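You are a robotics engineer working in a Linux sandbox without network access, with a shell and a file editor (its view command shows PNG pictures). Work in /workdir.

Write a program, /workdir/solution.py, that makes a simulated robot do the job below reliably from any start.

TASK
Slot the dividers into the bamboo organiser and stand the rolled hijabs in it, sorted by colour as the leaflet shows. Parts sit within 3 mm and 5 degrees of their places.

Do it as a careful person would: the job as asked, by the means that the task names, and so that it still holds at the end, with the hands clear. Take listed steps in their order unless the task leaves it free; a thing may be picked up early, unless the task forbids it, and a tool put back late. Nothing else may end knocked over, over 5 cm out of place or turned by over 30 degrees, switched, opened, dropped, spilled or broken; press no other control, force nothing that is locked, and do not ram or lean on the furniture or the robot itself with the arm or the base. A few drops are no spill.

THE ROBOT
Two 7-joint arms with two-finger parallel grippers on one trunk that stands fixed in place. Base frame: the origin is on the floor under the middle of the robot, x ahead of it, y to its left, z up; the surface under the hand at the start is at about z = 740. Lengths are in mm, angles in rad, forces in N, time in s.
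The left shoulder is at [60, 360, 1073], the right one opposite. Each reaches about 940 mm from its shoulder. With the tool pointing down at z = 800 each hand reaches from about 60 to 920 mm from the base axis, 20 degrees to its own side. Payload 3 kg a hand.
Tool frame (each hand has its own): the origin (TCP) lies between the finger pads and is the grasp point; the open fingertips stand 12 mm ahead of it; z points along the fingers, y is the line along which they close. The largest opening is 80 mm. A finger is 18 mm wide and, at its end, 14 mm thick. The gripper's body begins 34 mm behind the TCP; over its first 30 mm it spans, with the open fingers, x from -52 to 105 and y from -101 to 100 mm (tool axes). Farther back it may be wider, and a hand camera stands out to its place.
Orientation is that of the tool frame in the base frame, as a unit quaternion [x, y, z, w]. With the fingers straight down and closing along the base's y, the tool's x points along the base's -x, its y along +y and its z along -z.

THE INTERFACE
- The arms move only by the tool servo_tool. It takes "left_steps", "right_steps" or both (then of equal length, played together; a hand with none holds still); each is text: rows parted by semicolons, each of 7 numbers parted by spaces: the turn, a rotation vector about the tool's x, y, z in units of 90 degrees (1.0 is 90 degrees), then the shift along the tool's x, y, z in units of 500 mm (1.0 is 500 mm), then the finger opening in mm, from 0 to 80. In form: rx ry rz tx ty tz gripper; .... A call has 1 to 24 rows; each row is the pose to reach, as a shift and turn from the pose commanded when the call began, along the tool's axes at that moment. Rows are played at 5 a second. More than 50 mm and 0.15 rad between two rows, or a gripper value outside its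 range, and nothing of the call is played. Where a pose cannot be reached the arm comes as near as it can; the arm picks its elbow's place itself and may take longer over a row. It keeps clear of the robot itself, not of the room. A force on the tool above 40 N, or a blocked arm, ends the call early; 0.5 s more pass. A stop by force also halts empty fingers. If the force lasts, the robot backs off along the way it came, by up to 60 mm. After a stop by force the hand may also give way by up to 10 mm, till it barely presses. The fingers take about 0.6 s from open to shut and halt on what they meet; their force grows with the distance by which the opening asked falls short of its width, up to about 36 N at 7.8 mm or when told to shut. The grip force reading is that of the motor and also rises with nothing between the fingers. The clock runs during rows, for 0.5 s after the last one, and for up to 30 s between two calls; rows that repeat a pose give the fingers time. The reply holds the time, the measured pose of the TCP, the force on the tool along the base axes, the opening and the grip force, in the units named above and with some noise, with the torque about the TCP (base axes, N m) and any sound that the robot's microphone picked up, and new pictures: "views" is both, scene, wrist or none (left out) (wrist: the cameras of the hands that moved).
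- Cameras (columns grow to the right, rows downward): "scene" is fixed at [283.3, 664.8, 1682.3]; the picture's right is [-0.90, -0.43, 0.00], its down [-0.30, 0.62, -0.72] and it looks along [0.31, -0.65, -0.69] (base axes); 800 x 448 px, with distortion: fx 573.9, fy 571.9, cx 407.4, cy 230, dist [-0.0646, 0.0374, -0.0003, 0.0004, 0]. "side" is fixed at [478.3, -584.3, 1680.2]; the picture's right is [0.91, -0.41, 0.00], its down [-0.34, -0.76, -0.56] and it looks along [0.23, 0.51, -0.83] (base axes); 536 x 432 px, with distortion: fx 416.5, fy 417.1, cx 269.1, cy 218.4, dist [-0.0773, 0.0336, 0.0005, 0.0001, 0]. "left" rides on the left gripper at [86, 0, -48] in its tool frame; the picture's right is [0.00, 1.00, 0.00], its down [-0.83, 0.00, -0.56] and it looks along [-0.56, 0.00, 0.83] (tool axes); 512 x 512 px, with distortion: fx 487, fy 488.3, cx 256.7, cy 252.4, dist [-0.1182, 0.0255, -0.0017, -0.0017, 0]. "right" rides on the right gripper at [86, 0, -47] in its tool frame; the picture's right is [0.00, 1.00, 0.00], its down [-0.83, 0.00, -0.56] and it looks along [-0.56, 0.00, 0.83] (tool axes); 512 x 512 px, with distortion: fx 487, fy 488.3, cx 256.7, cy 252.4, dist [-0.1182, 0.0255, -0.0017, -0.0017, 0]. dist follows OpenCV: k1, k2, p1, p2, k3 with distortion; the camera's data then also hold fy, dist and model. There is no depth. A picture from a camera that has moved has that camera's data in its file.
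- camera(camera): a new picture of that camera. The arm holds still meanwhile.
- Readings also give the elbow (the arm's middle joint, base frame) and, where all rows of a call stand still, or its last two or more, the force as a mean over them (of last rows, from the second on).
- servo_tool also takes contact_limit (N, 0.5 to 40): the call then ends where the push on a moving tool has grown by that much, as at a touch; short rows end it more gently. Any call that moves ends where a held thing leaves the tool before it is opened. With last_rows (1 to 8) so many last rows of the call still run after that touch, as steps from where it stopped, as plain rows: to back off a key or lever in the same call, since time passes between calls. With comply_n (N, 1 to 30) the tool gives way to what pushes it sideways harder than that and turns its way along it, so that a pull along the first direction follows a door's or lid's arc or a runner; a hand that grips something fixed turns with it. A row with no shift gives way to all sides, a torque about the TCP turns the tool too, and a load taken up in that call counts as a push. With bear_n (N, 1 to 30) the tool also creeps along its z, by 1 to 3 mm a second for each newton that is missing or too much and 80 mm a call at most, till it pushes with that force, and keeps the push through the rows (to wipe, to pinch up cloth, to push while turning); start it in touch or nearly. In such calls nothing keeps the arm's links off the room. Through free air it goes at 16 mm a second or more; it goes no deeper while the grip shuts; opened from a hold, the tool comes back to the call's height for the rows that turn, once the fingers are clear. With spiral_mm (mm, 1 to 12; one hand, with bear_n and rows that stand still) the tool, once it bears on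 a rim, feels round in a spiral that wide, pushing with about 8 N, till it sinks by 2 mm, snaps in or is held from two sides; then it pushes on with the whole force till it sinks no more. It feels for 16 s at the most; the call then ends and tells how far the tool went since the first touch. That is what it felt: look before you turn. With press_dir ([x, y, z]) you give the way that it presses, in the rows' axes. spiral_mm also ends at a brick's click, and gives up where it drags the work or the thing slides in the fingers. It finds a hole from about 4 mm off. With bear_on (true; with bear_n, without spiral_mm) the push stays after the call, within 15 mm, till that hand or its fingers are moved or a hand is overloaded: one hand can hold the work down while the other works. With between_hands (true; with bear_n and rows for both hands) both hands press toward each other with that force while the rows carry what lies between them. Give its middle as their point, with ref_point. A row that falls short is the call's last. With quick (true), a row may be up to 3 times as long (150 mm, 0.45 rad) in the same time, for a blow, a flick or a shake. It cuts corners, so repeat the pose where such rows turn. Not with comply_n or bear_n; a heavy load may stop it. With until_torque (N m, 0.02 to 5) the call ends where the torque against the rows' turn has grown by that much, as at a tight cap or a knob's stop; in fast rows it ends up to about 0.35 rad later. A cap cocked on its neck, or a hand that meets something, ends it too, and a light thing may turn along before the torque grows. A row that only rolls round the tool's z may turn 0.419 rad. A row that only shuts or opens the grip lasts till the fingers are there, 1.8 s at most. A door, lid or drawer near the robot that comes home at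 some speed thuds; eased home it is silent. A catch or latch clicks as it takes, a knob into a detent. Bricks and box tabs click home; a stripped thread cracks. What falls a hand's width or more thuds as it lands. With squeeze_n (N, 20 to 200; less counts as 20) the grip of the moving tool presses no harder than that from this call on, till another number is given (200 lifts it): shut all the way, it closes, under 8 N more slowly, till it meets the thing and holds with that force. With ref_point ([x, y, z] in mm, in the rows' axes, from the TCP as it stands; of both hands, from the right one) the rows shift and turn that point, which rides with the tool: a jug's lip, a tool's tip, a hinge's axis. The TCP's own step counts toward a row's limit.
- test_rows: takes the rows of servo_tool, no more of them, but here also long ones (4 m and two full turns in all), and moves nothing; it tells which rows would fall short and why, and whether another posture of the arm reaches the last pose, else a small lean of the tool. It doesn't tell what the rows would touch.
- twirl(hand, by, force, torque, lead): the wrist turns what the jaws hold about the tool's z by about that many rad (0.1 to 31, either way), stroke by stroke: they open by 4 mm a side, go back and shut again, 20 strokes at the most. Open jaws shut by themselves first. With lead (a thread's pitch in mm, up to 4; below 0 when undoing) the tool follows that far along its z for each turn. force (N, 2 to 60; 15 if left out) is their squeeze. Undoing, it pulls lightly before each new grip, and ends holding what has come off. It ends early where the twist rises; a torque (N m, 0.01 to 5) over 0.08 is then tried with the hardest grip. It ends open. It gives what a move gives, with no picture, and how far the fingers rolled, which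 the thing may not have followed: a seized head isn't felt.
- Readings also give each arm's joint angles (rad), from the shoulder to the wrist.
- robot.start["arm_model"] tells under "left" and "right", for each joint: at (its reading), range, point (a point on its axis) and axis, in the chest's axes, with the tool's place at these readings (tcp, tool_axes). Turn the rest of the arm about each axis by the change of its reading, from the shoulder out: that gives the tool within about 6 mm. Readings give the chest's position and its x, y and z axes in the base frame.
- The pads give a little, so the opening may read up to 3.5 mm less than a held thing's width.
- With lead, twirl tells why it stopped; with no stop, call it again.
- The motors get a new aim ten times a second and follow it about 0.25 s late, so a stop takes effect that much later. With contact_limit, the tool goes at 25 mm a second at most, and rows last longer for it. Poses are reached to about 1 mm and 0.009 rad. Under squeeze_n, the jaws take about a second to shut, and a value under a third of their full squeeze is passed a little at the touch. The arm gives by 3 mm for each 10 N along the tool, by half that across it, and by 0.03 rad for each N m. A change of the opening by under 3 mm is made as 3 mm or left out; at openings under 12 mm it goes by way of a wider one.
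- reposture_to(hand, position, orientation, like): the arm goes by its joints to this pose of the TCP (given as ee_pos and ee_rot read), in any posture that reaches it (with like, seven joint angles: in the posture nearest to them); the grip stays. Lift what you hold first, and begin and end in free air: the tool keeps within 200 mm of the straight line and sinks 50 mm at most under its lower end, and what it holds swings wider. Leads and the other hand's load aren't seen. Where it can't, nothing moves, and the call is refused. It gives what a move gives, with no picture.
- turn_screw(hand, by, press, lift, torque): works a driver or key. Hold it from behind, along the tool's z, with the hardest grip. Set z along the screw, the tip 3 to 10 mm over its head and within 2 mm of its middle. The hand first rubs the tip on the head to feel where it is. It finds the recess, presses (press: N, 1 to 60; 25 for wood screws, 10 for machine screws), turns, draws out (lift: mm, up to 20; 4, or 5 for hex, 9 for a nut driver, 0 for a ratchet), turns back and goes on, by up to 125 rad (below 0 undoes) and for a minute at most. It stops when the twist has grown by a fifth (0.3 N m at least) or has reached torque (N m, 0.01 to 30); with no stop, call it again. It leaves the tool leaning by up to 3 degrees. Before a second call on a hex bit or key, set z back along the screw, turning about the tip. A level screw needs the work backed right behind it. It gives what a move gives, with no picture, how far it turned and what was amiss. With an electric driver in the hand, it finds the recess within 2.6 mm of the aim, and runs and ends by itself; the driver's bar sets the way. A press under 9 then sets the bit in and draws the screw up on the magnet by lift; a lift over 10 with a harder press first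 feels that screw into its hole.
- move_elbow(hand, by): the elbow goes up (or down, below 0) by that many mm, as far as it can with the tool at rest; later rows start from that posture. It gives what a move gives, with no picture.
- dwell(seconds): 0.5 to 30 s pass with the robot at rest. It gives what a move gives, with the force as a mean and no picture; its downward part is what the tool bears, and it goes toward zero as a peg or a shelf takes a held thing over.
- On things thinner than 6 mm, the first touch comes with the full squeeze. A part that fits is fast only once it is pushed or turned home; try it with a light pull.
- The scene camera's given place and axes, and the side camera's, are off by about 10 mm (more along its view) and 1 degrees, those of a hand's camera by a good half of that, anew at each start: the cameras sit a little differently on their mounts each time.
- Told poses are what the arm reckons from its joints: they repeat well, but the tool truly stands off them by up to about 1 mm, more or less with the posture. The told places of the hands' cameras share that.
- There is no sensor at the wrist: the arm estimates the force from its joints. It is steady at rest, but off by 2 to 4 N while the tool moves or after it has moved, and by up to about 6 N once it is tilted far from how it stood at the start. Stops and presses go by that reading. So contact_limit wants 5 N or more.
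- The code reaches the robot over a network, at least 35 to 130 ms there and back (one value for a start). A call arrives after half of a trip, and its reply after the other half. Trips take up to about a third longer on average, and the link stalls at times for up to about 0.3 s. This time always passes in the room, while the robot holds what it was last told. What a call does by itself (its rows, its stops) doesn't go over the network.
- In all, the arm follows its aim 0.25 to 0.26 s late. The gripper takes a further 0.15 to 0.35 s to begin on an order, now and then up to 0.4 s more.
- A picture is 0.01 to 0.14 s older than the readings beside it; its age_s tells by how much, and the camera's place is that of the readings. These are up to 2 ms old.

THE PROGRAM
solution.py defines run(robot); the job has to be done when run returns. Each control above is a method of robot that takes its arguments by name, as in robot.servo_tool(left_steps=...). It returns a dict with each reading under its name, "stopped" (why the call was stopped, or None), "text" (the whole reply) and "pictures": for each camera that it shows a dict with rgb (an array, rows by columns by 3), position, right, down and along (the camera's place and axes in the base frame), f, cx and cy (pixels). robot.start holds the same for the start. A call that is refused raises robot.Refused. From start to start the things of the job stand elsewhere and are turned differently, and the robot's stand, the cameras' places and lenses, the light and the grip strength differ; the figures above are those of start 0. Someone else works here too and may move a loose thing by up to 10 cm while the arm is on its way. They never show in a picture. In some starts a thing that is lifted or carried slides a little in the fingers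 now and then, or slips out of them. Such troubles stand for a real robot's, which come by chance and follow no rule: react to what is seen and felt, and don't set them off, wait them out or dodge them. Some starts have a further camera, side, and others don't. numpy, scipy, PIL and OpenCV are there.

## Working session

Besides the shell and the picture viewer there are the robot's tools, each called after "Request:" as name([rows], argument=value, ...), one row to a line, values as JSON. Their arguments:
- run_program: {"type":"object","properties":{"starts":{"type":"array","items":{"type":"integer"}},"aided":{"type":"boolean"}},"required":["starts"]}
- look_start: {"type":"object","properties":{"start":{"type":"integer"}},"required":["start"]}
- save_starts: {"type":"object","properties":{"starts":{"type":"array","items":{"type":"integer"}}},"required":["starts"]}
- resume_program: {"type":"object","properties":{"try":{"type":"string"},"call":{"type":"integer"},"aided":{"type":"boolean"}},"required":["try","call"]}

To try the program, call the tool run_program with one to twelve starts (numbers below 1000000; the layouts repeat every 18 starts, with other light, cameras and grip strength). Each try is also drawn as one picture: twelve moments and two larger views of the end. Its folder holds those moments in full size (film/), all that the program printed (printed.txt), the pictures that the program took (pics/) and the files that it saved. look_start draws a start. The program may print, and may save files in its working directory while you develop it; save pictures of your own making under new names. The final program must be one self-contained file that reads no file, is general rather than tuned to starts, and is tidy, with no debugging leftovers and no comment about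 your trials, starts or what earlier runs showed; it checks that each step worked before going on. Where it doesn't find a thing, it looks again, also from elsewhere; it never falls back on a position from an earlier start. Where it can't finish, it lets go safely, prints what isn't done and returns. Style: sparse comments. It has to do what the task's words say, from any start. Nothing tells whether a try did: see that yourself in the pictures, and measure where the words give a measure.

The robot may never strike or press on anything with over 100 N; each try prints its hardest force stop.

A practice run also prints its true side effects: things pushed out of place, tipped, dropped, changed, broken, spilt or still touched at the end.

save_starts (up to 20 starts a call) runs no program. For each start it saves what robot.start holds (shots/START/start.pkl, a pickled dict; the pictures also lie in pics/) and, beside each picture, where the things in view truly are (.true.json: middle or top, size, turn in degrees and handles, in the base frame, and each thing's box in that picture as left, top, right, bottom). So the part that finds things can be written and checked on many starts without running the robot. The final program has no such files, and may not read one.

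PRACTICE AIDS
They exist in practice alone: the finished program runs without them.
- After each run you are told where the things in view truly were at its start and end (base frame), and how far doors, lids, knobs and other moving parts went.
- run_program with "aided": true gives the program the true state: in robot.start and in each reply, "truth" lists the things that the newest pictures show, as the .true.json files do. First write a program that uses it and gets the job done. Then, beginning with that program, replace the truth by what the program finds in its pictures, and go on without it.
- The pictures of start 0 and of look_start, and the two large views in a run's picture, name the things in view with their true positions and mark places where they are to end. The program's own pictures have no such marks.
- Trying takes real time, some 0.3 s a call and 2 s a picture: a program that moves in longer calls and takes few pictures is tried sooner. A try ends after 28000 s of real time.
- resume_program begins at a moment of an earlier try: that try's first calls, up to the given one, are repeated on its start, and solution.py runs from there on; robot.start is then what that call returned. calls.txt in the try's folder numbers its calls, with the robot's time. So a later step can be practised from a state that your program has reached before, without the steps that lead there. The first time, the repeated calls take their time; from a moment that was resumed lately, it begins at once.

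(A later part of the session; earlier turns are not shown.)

View /workdir/pics/a.png

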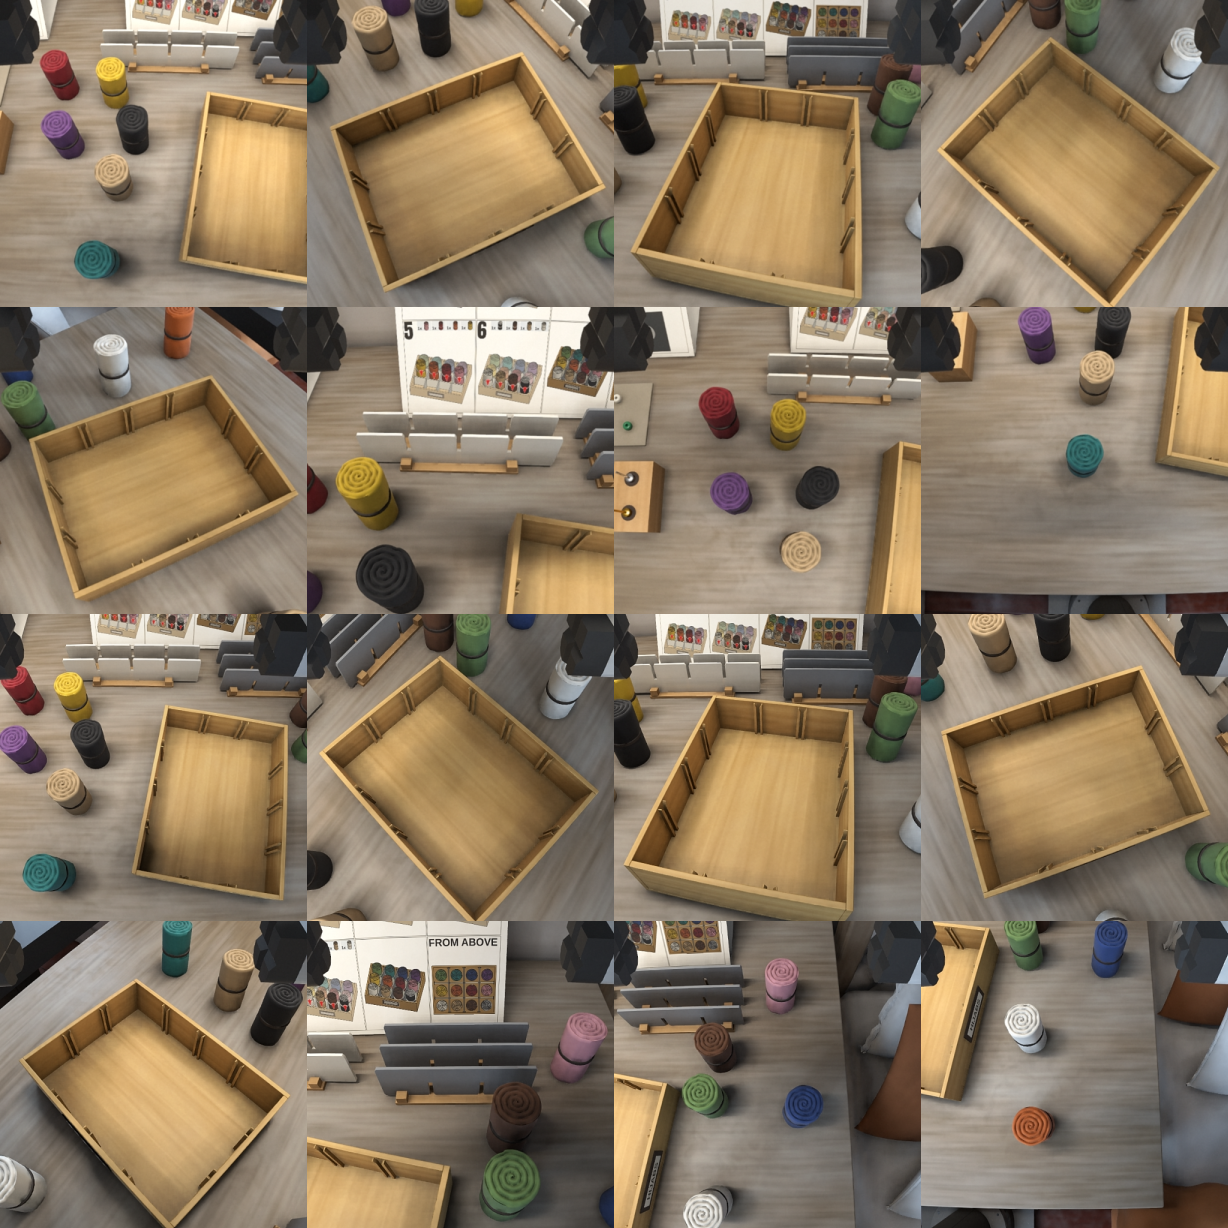

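```bash
cd /workdir; sed -i "s/^        print(a.name,tag,ok.*/        if not ok: print(a.name,tag,np.round(T[:3,3]),round(a.spare_reach(T)),round(a.roll(T)),a.reply['text'][-300:])/" dev/e4.py; cat dev/p0_geom.py dev/p2_arm.py dev/e4.py > solution.py
```

```text
(no output)
```

Request:
run_program(starts=[2,3,7,8,9,10,11,16,17], aided=true)

```text
start 2: the program ran to its end; ended at 47 s after 35 calls; force stops 0; side effects: none; picture: runs/006_start2/film.png
truly, at the start (base frame, mm): bamboo organiser middle [574.0, -75.0, 772.0], turned -88.0 degrees; long divider middle [783.0, 59.0, 775.0], turned -89.0 degrees; long divider middle [818.0, 60.0, 775.0], turned -89.0 degrees; short divider middle [742.0, -210.0, 775.0], turned -90.0 degrees; short divider middle [777.0, -210.0, 775.0], turned -90.0 degrees; short divider middle [812.0, -210.0, 775.0], turned -90.0 degrees; rolled hijab middle [575.0, -278.0, 786.0], turned -133.0 degrees; rolled hijab middle [410.0, 74.0, 786.0], turned -175.0 degrees; rolled hijab middle [574.0, -422.0, 786.0], turned 85.0 degrees; rolled hijab middle [610.0, 231.0, 786.0], turned -176.0 degrees; rolled hijab middle [705.0, 163.0, 786.0], turned 56.0 degrees; rolled hijab middle [497.0, -395.0, 786.0], turned -79.0 degrees; rolled hijab middle [750.0, 249.0, 786.0], turned -85.0 degrees; rolled hijab middle [733.0, -358.0, 786.0], turned 59.0 degrees; rolled hijab middle [494.0, -302.0, 786.0], turned -5.0 degrees; rolled hijab middle [492.0, 157.0, 786.0], turned 140.0 degrees
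truly, at the end (base frame, mm): bamboo organiser middle [574.0, -75.0, 772.0], turned -88.0 degrees; long divider middle [783.0, 59.0, 775.0], turned -89.0 degrees; long divider middle [818.0, 60.0, 775.0], turned -89.0 degrees; short divider middle [742.0, -210.0, 775.0], turned -90.0 degrees; short divider middle [777.0, -210.0, 775.0], turned -90.0 degrees; short divider middle [812.0, -210.0, 775.0], turned -90.0 degrees; rolled hijab middle [575.0, -278.0, 786.0], turned -133.0 degrees; rolled hijab middle [410.0, 74.0, 786.0], turned -175.0 degrees; rolled hijab middle [574.0, -422.0, 786.0], turned 85.0 degrees; rolled hijab middle [610.0, 231.0, 786.0], turned -176.0 degrees; rolled hijab middle [705.0, 163.0, 786.0], turned 56.0 degrees; rolled hijab middle [497.0, -395.0, 786.0], turned -79.0 degrees; rolled hijab middle [750.0, 249.0, 786.0], turned -85.0 degrees; rolled hijab middle [733.0, -358.0, 786.0], turned 59.0 degrees; rolled hijab middle [494.0, -302.0, 786.0], turned -5.0 degrees; rolled hijab middle [492.0, 157.0, 786.0], turned 140.0 degrees

start 3: the program ran to its end; ended at 48 s after 35 calls; force stops 0; side effects: none; picture: runs/006_start3/film.png
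truly, at the start (base frame, mm): bamboo organiser middle [632.0, 27.0, 772.0], turned -87.0 degrees; long divider middle [822.0, 209.0, 775.0], turned -88.0 degrees; long divider middle [857.0, 210.0, 775.0], turned -88.0 degrees; short divider middle [792.0, -110.0, 775.0], turned -90.0 degrees; short divider middle [827.0, -110.0, 775.0], turned -90.0 degrees; short divider middle [862.0, -110.0, 775.0], turned -90.0 degrees; rolled hijab middle [596.0, -154.0, 786.0], turned 0.0 degrees; rolled hijab middle [455.0, 148.0, 786.0], turned 15.0 degrees; rolled hijab middle [602.0, -274.0, 786.0], turned -117.0 degrees; rolled hijab middle [677.0, 312.0, 786.0], turned 171.0 degrees; rolled hijab middle [743.0, 218.0, 786.0], turned 54.0 degrees; rolled hijab middle [383.0, -266.0, 786.0], turned 154.0 degrees; rolled hijab middle [760.0, 347.0, 786.0], turned 48.0 degrees; rolled hijab middle [815.0, -277.0, 786.0], turned -159.0 degrees; rolled hijab middle [431.0, -152.0, 786.0], turned -41.0 degrees; rolled hijab middle [522.0, 325.0, 786.0], turned 130.0 degrees
truly, at the end (base frame, mm): bamboo organiser middle [632.0, 27.0, 772.0], turned -87.0 degrees; long divider middle [822.0, 209.0, 775.0], turned -88.0 degrees; long divider middle [857.0, 210.0, 775.0], turned -88.0 degrees; short divider middle [792.0, -110.0, 775.0], turned -90.0 degrees; short divider middle [827.0, -110.0, 775.0], turned -90.0 degrees; short divider middle [862.0, -110.0, 775.0], turned -90.0 degrees; rolled hijab middle [596.0, -154.0, 786.0], turned 0.0 degrees; rolled hijab middle [455.0, 148.0, 786.0], turned 15.0 degrees; rolled hijab middle [602.0, -274.0, 786.0], turned -117.0 degrees; rolled hijab middle [677.0, 312.0, 786.0], turned 171.0 degrees; rolled hijab middle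 [743.0, 218.0, 786.0], turned 54.0 degrees; rolled hijab middle [383.0, -266.0, 786.0], turned 154.0 degrees; rolled hijab middle [760.0, 347.0, 786.0], turned 48.0 degrees; rolled hijab middle [815.0, -277.0, 786.0], turned -159.0 degrees; rolled hijab middle [431.0, -152.0, 786.0], turned -41.0 degrees; rolled hijab middle [522.0, 325.0, 786.0], turned 130.0 degrees

start 7: the program ran to its end; ended at 46 s after 35 calls; force stops 0; side effects: none; picture: runs/006_start7/film.png
truly, at the start (base frame, mm): bamboo organiser middle [553.0, -100.0, 772.0], turned 6.0 degrees; long divider middle [762.0, 73.0, 775.0], turned -87.0 degrees; long divider middle [797.0, 75.0, 775.0], turned -87.0 degrees; short divider middle [737.0, -262.0, 775.0], turned -86.0 degrees; short divider middle [772.0, -259.0, 775.0], turned -86.0 degrees; short divider middle [807.0, -256.0, 775.0], turned -86.0 degrees; rolled hijab middle [530.0, -325.0, 786.0], turned -56.0 degrees; rolled hijab middle [395.0, 77.0, 786.0], turned -85.0 degrees; rolled hijab middle [579.0, -446.0, 786.0], turned -34.0 degrees; rolled hijab middle [613.0, 163.0, 786.0], turned -179.0 degrees; rolled hijab middle [687.0, 70.0, 786.0], turned 44.0 degrees; rolled hijab middle [478.0, -450.0, 786.0], turned -70.0 degrees; rolled hijab middle [699.0, 177.0, 786.0], turned -93.0 degrees; rolled hijab middle [740.0, -450.0, 786.0], turned -42.0 degrees; rolled hijab middle [378.0, -325.0, 786.0], turned -106.0 degrees; rolled hijab middle [522.0, 169.0, 786.0], turned 123.0 degrees
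truly, at the end (base frame, mm): bamboo organiser middle [553.0, -100.0, 772.0], turned 6.0 degrees; long divider middle [762.0, 73.0, 775.0], turned -87.0 degrees; long divider middle [797.0, 75.0, 775.0], turned -87.0 degrees; short divider middle [737.0, -262.0, 775.0], turned -86.0 degrees; short divider middle [772.0, -259.0, 775.0], turned -86.0 degrees; short divider middle [807.0, -256.0, 775.0], turned -86.0 degrees; rolled hijab middle [530.0, -325.0, 786.0], turned -56.0 degrees; rolled hijab middle [395.0, 77.0, 786.0], turned -85.0 degrees; rolled hijab middle [579.0, -446.0, 786.0], turned -34.0 degrees; rolled hijab middle [613.0, 163.0, 786.0], turned -179.0 degrees; rolled hijab middle [687.0, 70.0, 786.0], turned 44.0 degrees; rolled hijab middle [478.0, -450.0, 786.0], turned -70.0 degrees; rolled hijab middle [699.0, 177.0, 786.0], turned -93.0 degrees; rolled hijab middle [740.0, -450.0, 786.0], turned -42.0 degrees; rolled hijab middle [378.0, -325.0, 786.0], turned -106.0 degrees; rolled hijab middle [522.0, 169.0, 786.0], turned 123.0 degrees

start 8: the program ran to its end; ended at 47 s after 35 calls; force stops 0; side effects: none; picture: runs/006_start8/film.png
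truly, at the start (base frame, mm): bamboo organiser middle [555.0, 27.0, 772.0], turned 179.0 degrees; long divider middle [819.0, 157.0, 775.0], turned -97.0 degrees; long divider middle [854.0, 153.0, 775.0], turned -97.0 degrees; short divider middle [792.0, -110.0, 775.0], turned -90.0 degrees; short divider middle [827.0, -110.0, 775.0], turned -90.0 degrees; short divider middle [862.0, -110.0, 775.0], turned -90.0 degrees; rolled hijab middle [661.0, -161.0, 786.0], turned 8.0 degrees; rolled hijab middle [585.0, 203.0, 786.0], turned -89.0 degrees; rolled hijab middle [611.0, -261.0, 786.0], turned -127.0 degrees; rolled hijab middle [570.0, 329.0, 786.0], turned -6.0 degrees; rolled hijab middle [745.0, 190.0, 786.0], turned 50.0 degrees; rolled hijab middle [478.0, -261.0, 786.0], turned -58.0 degrees; rolled hijab middle [748.0, 355.0, 786.0], turned 76.0 degrees; rolled hijab middle [816.0, -273.0, 786.0], turned -48.0 degrees; rolled hijab middle [585.0, -166.0, 786.0], turned -83.0 degrees; rolled hijab middle [471.0, 215.0, 786.0], turned -172.0 degrees
truly, at the end (base frame, mm): bamboo organiser middle [555.0, 27.0, 772.0], turned 179.0 degrees; long divider middle [819.0, 157.0, 775.0], turned -97.0 degrees; long divider middle [854.0, 153.0, 775.0], turned -97.0 degrees; short divider middle [792.0, -110.0, 775.0], turned -90.0 degrees; short divider middle [827.0, -110.0, 775.0], turned -90.0 degrees; short divider middle [862.0, -110.0, 775.0], turned -90.0 degrees; rolled hijab middle [661.0, -161.0, 786.0], turned 8.0 degrees; rolled hijab middle [585.0, 203.0, 786.0], turned -89.0 degrees; rolled hijab middle [611.0, -261.0, 786.0], turned -127.0 degrees; rolled hijab middle [570.0, 329.0, 786.0], turned -6.0 degrees; rolled hijab middle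 [745.0, 190.0, 786.0], turned 50.0 degrees; rolled hijab middle [478.0, -261.0, 786.0], turned -58.0 degrees; rolled hijab middle [748.0, 355.0, 786.0], turned 76.0 degrees; rolled hijab middle [816.0, -273.0, 786.0], turned -48.0 degrees; rolled hijab middle [585.0, -166.0, 786.0], turned -83.0 degrees; rolled hijab middle [471.0, 215.0, 786.0], turned -172.0 degrees

start 9: the program ran to its end; ended at 51 s after 35 calls; force stops 0; side effects: none; picture: runs/006_start9/film.png
truly, at the start (base frame, mm): bamboo organiser middle [649.0, 34.0, 772.0], turned -90.0 degrees; long divider middle [821.0, 136.0, 775.0], turned -89.0 degrees; long divider middle [856.0, 136.0, 775.0], turned -89.0 degrees; short divider middle [792.0, -110.0, 775.0], turned -90.0 degrees; short divider middle [827.0, -110.0, 775.0], turned -90.0 degrees; short divider middle [862.0, -110.0, 775.0], turned -90.0 degrees; rolled hijab middle [642.0, -160.0, 786.0], turned -163.0 degrees; rolled hijab middle [425.0, 199.0, 786.0], turned 82.0 degrees; rolled hijab middle [647.0, -241.0, 786.0], turned -155.0 degrees; rolled hijab middle [524.0, 291.0, 786.0], turned 58.0 degrees; rolled hijab middle [737.0, 222.0, 786.0], turned 51.0 degrees; rolled hijab middle [530.0, -237.0, 786.0], turned -141.0 degrees; rolled hijab middle [796.0, 321.0, 786.0], turned 169.0 degrees; rolled hijab middle [799.0, -256.0, 786.0], turned -126.0 degrees; rolled hijab middle [437.0, -64.0, 786.0], turned 8.0 degrees; rolled hijab middle [618.0, 387.0, 786.0], turned 46.0 degrees
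truly, at the end (base frame, mm): bamboo organiser middle [649.0, 34.0, 772.0], turned -90.0 degrees; long divider middle [821.0, 136.0, 775.0], turned -89.0 degrees; long divider middle [856.0, 136.0, 775.0], turned -89.0 degrees; short divider middle [792.0, -110.0, 775.0], turned -90.0 degrees; short divider middle [827.0, -110.0, 775.0], turned -90.0 degrees; short divider middle [862.0, -110.0, 775.0], turned -90.0 degrees; rolled hijab middle [642.0, -160.0, 786.0], turned -163.0 degrees; rolled hijab middle [425.0, 199.0, 786.0], turned 82.0 degrees; rolled hijab middle [647.0, -241.0, 786.0], turned -155.0 degrees; rolled hijab middle [524.0, 291.0, 786.0], turned 58.0 degrees; rolled hijab middle [737.0, 222.0, 786.0], turned 51.0 degrees; rolled hijab middle [530.0, -237.0, 786.0], turned -141.0 degrees; rolled hijab middle [796.0, 321.0, 786.0], turned 169.0 degrees; rolled hijab middle [799.0, -256.0, 786.0], turned -126.0 degrees; rolled hijab middle [437.0, -64.0, 786.0], turned 8.0 degrees; rolled hijab middle [618.0, 387.0, 786.0], turned 46.0 degrees
right roll [ 732. -226. 1116.] -4 12 t hand out of reach, approached as far as the arm can: row 4 (row 4: the arm is stretched; short by 7.0 mm and 0.017 rad)
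right joints allow a turn about the tool's z of: [1.92, -4.014]
chest position: [-0.0, -0.1, 1072.9]
chest axes: [[1.0, -0.0001, 0.0001], [0.0001, 1.0, 0.0], [-0.0001, 0.0, 1.0]]

start 10: the program ran to its end; ended at 51 s after 35 calls; force stops 0; side effects: none; picture: runs/006_start10/film.png
truly, at the start (base frame, mm): bamboo organiser middle [656.0, 36.0, 772.0], turned -89.0 degrees; long divider middle [817.0, 142.0, 775.0], turned -93.0 degrees; long divider middle [852.0, 140.0, 775.0], turned -93.0 degrees; short divider middle [798.0, -95.0, 775.0], turned -93.0 degrees; short divider middle [833.0, -97.0, 775.0], turned -93.0 degrees; short divider middle [868.0, -99.0, 775.0], turned -93.0 degrees; rolled hijab middle [659.0, -149.0, 786.0], turned -2.0 degrees; rolled hijab middle [518.0, 257.0, 786.0], turned -121.0 degrees; rolled hijab middle [621.0, -294.0, 786.0], turned -58.0 degrees; rolled hijab middle [620.0, 393.0, 786.0], turned -115.0 degrees; rolled hijab middle [745.0, 247.0, 786.0], turned -125.0 degrees; rolled hijab middle [436.0, -264.0, 786.0], turned -129.0 degrees; rolled hijab middle [784.0, 386.0, 786.0], turned -81.0 degrees; rolled hijab middle [708.0, -233.0, 786.0], turned 5.0 degrees; rolled hijab middle [566.0, -209.0, 786.0], turned -54.0 degrees; rolled hijab middle [522.0, 346.0, 786.0], turned -26.0 degrees
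truly, at the end (base frame, mm): bamboo organiser middle [656.0, 36.0, 772.0], turned -89.0 degrees; long divider middle [817.0, 142.0, 775.0], turned -93.0 degrees; long divider middle [852.0, 140.0, 775.0], turned -93.0 degrees; short divider middle [798.0, -95.0, 775.0], turned -93.0 degrees; short divider middle [833.0, -97.0, 775.0], turned -93.0 degrees; short divider middle [868.0, -99.0, 775.0], turned -93.0 degrees; rolled hijab middle [659.0, -149.0, 786.0], turned -2.0 degrees; rolled hijab middle [518.0, 257.0, 786.0], turned -121.0 degrees; rolled hijab middle [621.0, -294.0, 786.0], turned -58.0 degrees; rolled hijab middle [620.0, 393.0, 786.0], turned -115.0 degrees; rolled hijab middle [745.0, 247.0, 786.0], turned -125.0 degrees; rolled hijab middle [436.0, -264.0, 786.0], turned -129.0 degrees; rolled hijab middle [784.0, 386.0, 786.0], turned -81.0 degrees; rolled hijab middle [708.0, -233.0, 786.0], turned 5.0 degrees; rolled hijab middle [566.0, -209.0, 786.0], turned -54.0 degrees; rolled hijab middle [522.0, 346.0, 786.0], turned -26.0 degrees
right roll [ 741. -224. 1116.] -12 12 ght hand out of reach, approached as far as the arm can: row 4 (row 4: the arm is stretched; short by 30.0 mm and 0.07 rad)
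right joints allow a turn about the tool's z of: [1.92, -4.014]
chest position: [0.1, 0.1, 1073.2]
chest axes: [[1.0, -0.0001, 0.0001], [0.0001, 1.0, 0.0], [-0.0001, 0.0, 1.0]]

start 11: the program ran to its end; ended at 48 s after 35 calls; force stops 0; side effects: none; picture: runs/006_start11/film.png
truly, at the start (base frame, mm): bamboo organiser middle [586.0, -70.0, 772.0], turned -90.0 degrees; long divider middle [779.0, 47.0, 775.0], turned -92.0 degrees; long divider middle [814.0, 46.0, 775.0], turned -92.0 degrees; short divider middle [742.0, -210.0, 775.0], turned -90.0 degrees; short divider middle [777.0, -210.0, 775.0], turned -90.0 degrees; short divider middle [812.0, -210.0, 775.0], turned -90.0 degrees; rolled hijab middle [602.0, -283.0, 786.0], turned 175.0 degrees; rolled hijab middle [432.0, 3.0, 786.0], turned -124.0 degrees; rolled hijab middle [640.0, -402.0, 786.0], turned 177.0 degrees; rolled hijab middle [549.0, 237.0, 786.0], turned 62.0 degrees; rolled hijab middle [711.0, 132.0, 786.0], turned 23.0 degrees; rolled hijab middle [453.0, -360.0, 786.0], turned -127.0 degrees; rolled hijab middle [708.0, 240.0, 786.0], turned -100.0 degrees; rolled hijab middle [775.0, -349.0, 786.0], turned -1.0 degrees; rolled hijab middle [417.0, -186.0, 786.0], turned -32.0 degrees; rolled hijab middle [414.0, 113.0, 786.0], turned -86.0 degrees
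truly, at the end (base frame, mm): bamboo organiser middle [586.0, -70.0, 772.0], turned -90.0 degrees; long divider middle [779.0, 47.0, 775.0], turned -92.0 degrees; long divider middle [814.0, 46.0, 775.0], turned -92.0 degrees; short divider middle [742.0, -210.0, 775.0], turned -90.0 degrees; short divider middle [777.0, -210.0, 775.0], turned -90.0 degrees; short divider middle [812.0, -210.0, 775.0], turned -90.0 degrees; rolled hijab middle [602.0, -283.0, 786.0], turned 175.0 degrees; rolled hijab middle [432.0, 3.0, 786.0], turned -124.0 degrees; rolled hijab middle [640.0, -402.0, 786.0], turned 177.0 degrees; rolled hijab middle [549.0, 237.0, 786.0], turned 62.0 degrees; rolled hijab middle [711.0, 132.0, 786.0], turned 23.0 degrees; rolled hijab middle [453.0, -360.0, 786.0], turned -127.0 degrees; rolled hijab middle [708.0, 240.0, 786.0], turned -100.0 degrees; rolled hijab middle [775.0, -349.0, 786.0], turned -1.0 degrees; rolled hijab middle [417.0, -186.0, 786.0], turned -32.0 degrees; rolled hijab middle [414.0, 113.0, 786.0], turned -86.0 degrees

start 16: the program ran to its end; ended at 47 s after 35 calls; force stops 0; side effects: none; picture: runs/006_start16/film.png
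truly, at the start (base frame, mm): bamboo organiser middle [596.0, 34.0, 772.0], turned -91.0 degrees; long divider middle [765.0, 141.0, 775.0], turned -79.0 degrees; long divider middle [800.0, 148.0, 775.0], turned -79.0 degrees; short divider middle [742.0, -110.0, 775.0], turned -90.0 degrees; short divider middle [777.0, -110.0, 775.0], turned -90.0 degrees; short divider middle [812.0, -110.0, 775.0], turned -90.0 degrees; rolled hijab middle [612.0, -152.0, 786.0], turned 8.0 degrees; rolled hijab middle [531.0, 264.0, 786.0], turned -89.0 degrees; rolled hijab middle [607.0, -240.0, 786.0], turned -140.0 degrees; rolled hijab middle [459.0, 392.0, 786.0], turned 68.0 degrees; rolled hijab middle [687.0, 220.0, 786.0], turned 44.0 degrees; rolled hijab middle [417.0, -249.0, 786.0], turned 174.0 degrees; rolled hijab middle [725.0, 386.0, 786.0], turned -94.0 degrees; rolled hijab middle [713.0, -279.0, 786.0], turned -55.0 degrees; rolled hijab middle [416.0, -140.0, 786.0], turned 123.0 degrees; rolled hijab middle [366.0, 156.0, 786.0], turned 44.0 degrees
truly, at the end (base frame, mm): bamboo organiser middle [596.0, 34.0, 772.0], turned -91.0 degrees; long divider middle [765.0, 141.0, 775.0], turned -79.0 degrees; long divider middle [800.0, 148.0, 775.0], turned -79.0 degrees; short divider middle [742.0, -110.0, 775.0], turned -90.0 degrees; short divider middle [777.0, -110.0, 775.0], turned -90.0 degrees; short divider middle [812.0, -110.0, 775.0], turned -90.0 degrees; rolled hijab middle [612.0, -152.0, 786.0], turned 8.0 degrees; rolled hijab middle [531.0, 264.0, 786.0], turned -89.0 degrees; rolled hijab middle [607.0, -240.0, 786.0], turned -140.0 degrees; rolled hijab middle [459.0, 392.0, 786.0], turned 68.0 degrees; rolled hijab middle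 [687.0, 220.0, 786.0], turned 44.0 degrees; rolled hijab middle [417.0, -249.0, 786.0], turned 174.0 degrees; rolled hijab middle [725.0, 386.0, 786.0], turned -94.0 degrees; rolled hijab middle [713.0, -279.0, 786.0], turned -55.0 degrees; rolled hijab middle [416.0, -140.0, 786.0], turned 123.0 degrees; rolled hijab middle [366.0, 156.0, 786.0], turned 44.0 degrees

start 17: the program ran to its end; ended at 49 s after 35 calls; force stops 0; side effects: none; picture: runs/006_start17/film.png
truly, at the start (base frame, mm): bamboo organiser middle [636.0, -70.0, 772.0], turned -90.0 degrees; long divider middle [822.0, 39.0, 775.0], turned -84.0 degrees; long divider middle [856.0, 43.0, 775.0], turned -84.0 degrees; short divider middle [792.0, -210.0, 775.0], turned -90.0 degrees; short divider middle [827.0, -210.0, 775.0], turned -90.0 degrees; short divider middle [862.0, -210.0, 775.0], turned -90.0 degrees; rolled hijab middle [640.0, -259.0, 786.0], turned -175.0 degrees; rolled hijab middle [507.0, 147.0, 786.0], turned 97.0 degrees; rolled hijab middle [661.0, -369.0, 786.0], turned -121.0 degrees; rolled hijab middle [631.0, 262.0, 786.0], turned -162.0 degrees; rolled hijab middle [750.0, 124.0, 786.0], turned 44.0 degrees; rolled hijab middle [491.0, -400.0, 786.0], turned -6.0 degrees; rolled hijab middle [746.0, 259.0, 786.0], turned 146.0 degrees; rolled hijab middle [822.0, -365.0, 786.0], turned -114.0 degrees; rolled hijab middle [522.0, -303.0, 786.0], turned 102.0 degrees; rolled hijab middle [493.0, 305.0, 786.0], turned -144.0 degrees
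truly, at the end (base frame, mm): bamboo organiser middle [636.0, -70.0, 772.0], turned -90.0 degrees; long divider middle [822.0, 39.0, 775.0], turned -84.0 degrees; long divider middle [856.0, 43.0, 775.0], turned -84.0 degrees; short divider middle [792.0, -210.0, 775.0], turned -90.0 degrees; short divider middle [827.0, -210.0, 775.0], turned -90.0 degrees; short divider middle [862.0, -210.0, 775.0], turned -90.0 degrees; rolled hijab middle [640.0, -259.0, 786.0], turned -175.0 degrees; rolled hijab middle [507.0, 147.0, 786.0], turned 97.0 degrees; rolled hijab middle [661.0, -369.0, 786.0], turned -121.0 degrees; rolled hijab middle [631.0, 262.0, 786.0], turned -162.0 degrees; rolled hijab middle [750.0, 124.0, 786.0], turned 44.0 degrees; rolled hijab middle [491.0, -400.0, 786.0], turned -6.0 degrees; rolled hijab middle [746.0, 259.0, 786.0], turned 146.0 degrees; rolled hijab middle [822.0, -365.0, 786.0], turned -114.0 degrees; rolled hijab middle [522.0, -303.0, 786.0], turned 102.0 degrees; rolled hijab middle [493.0, 305.0, 786.0], turned -144.0 degrees
```

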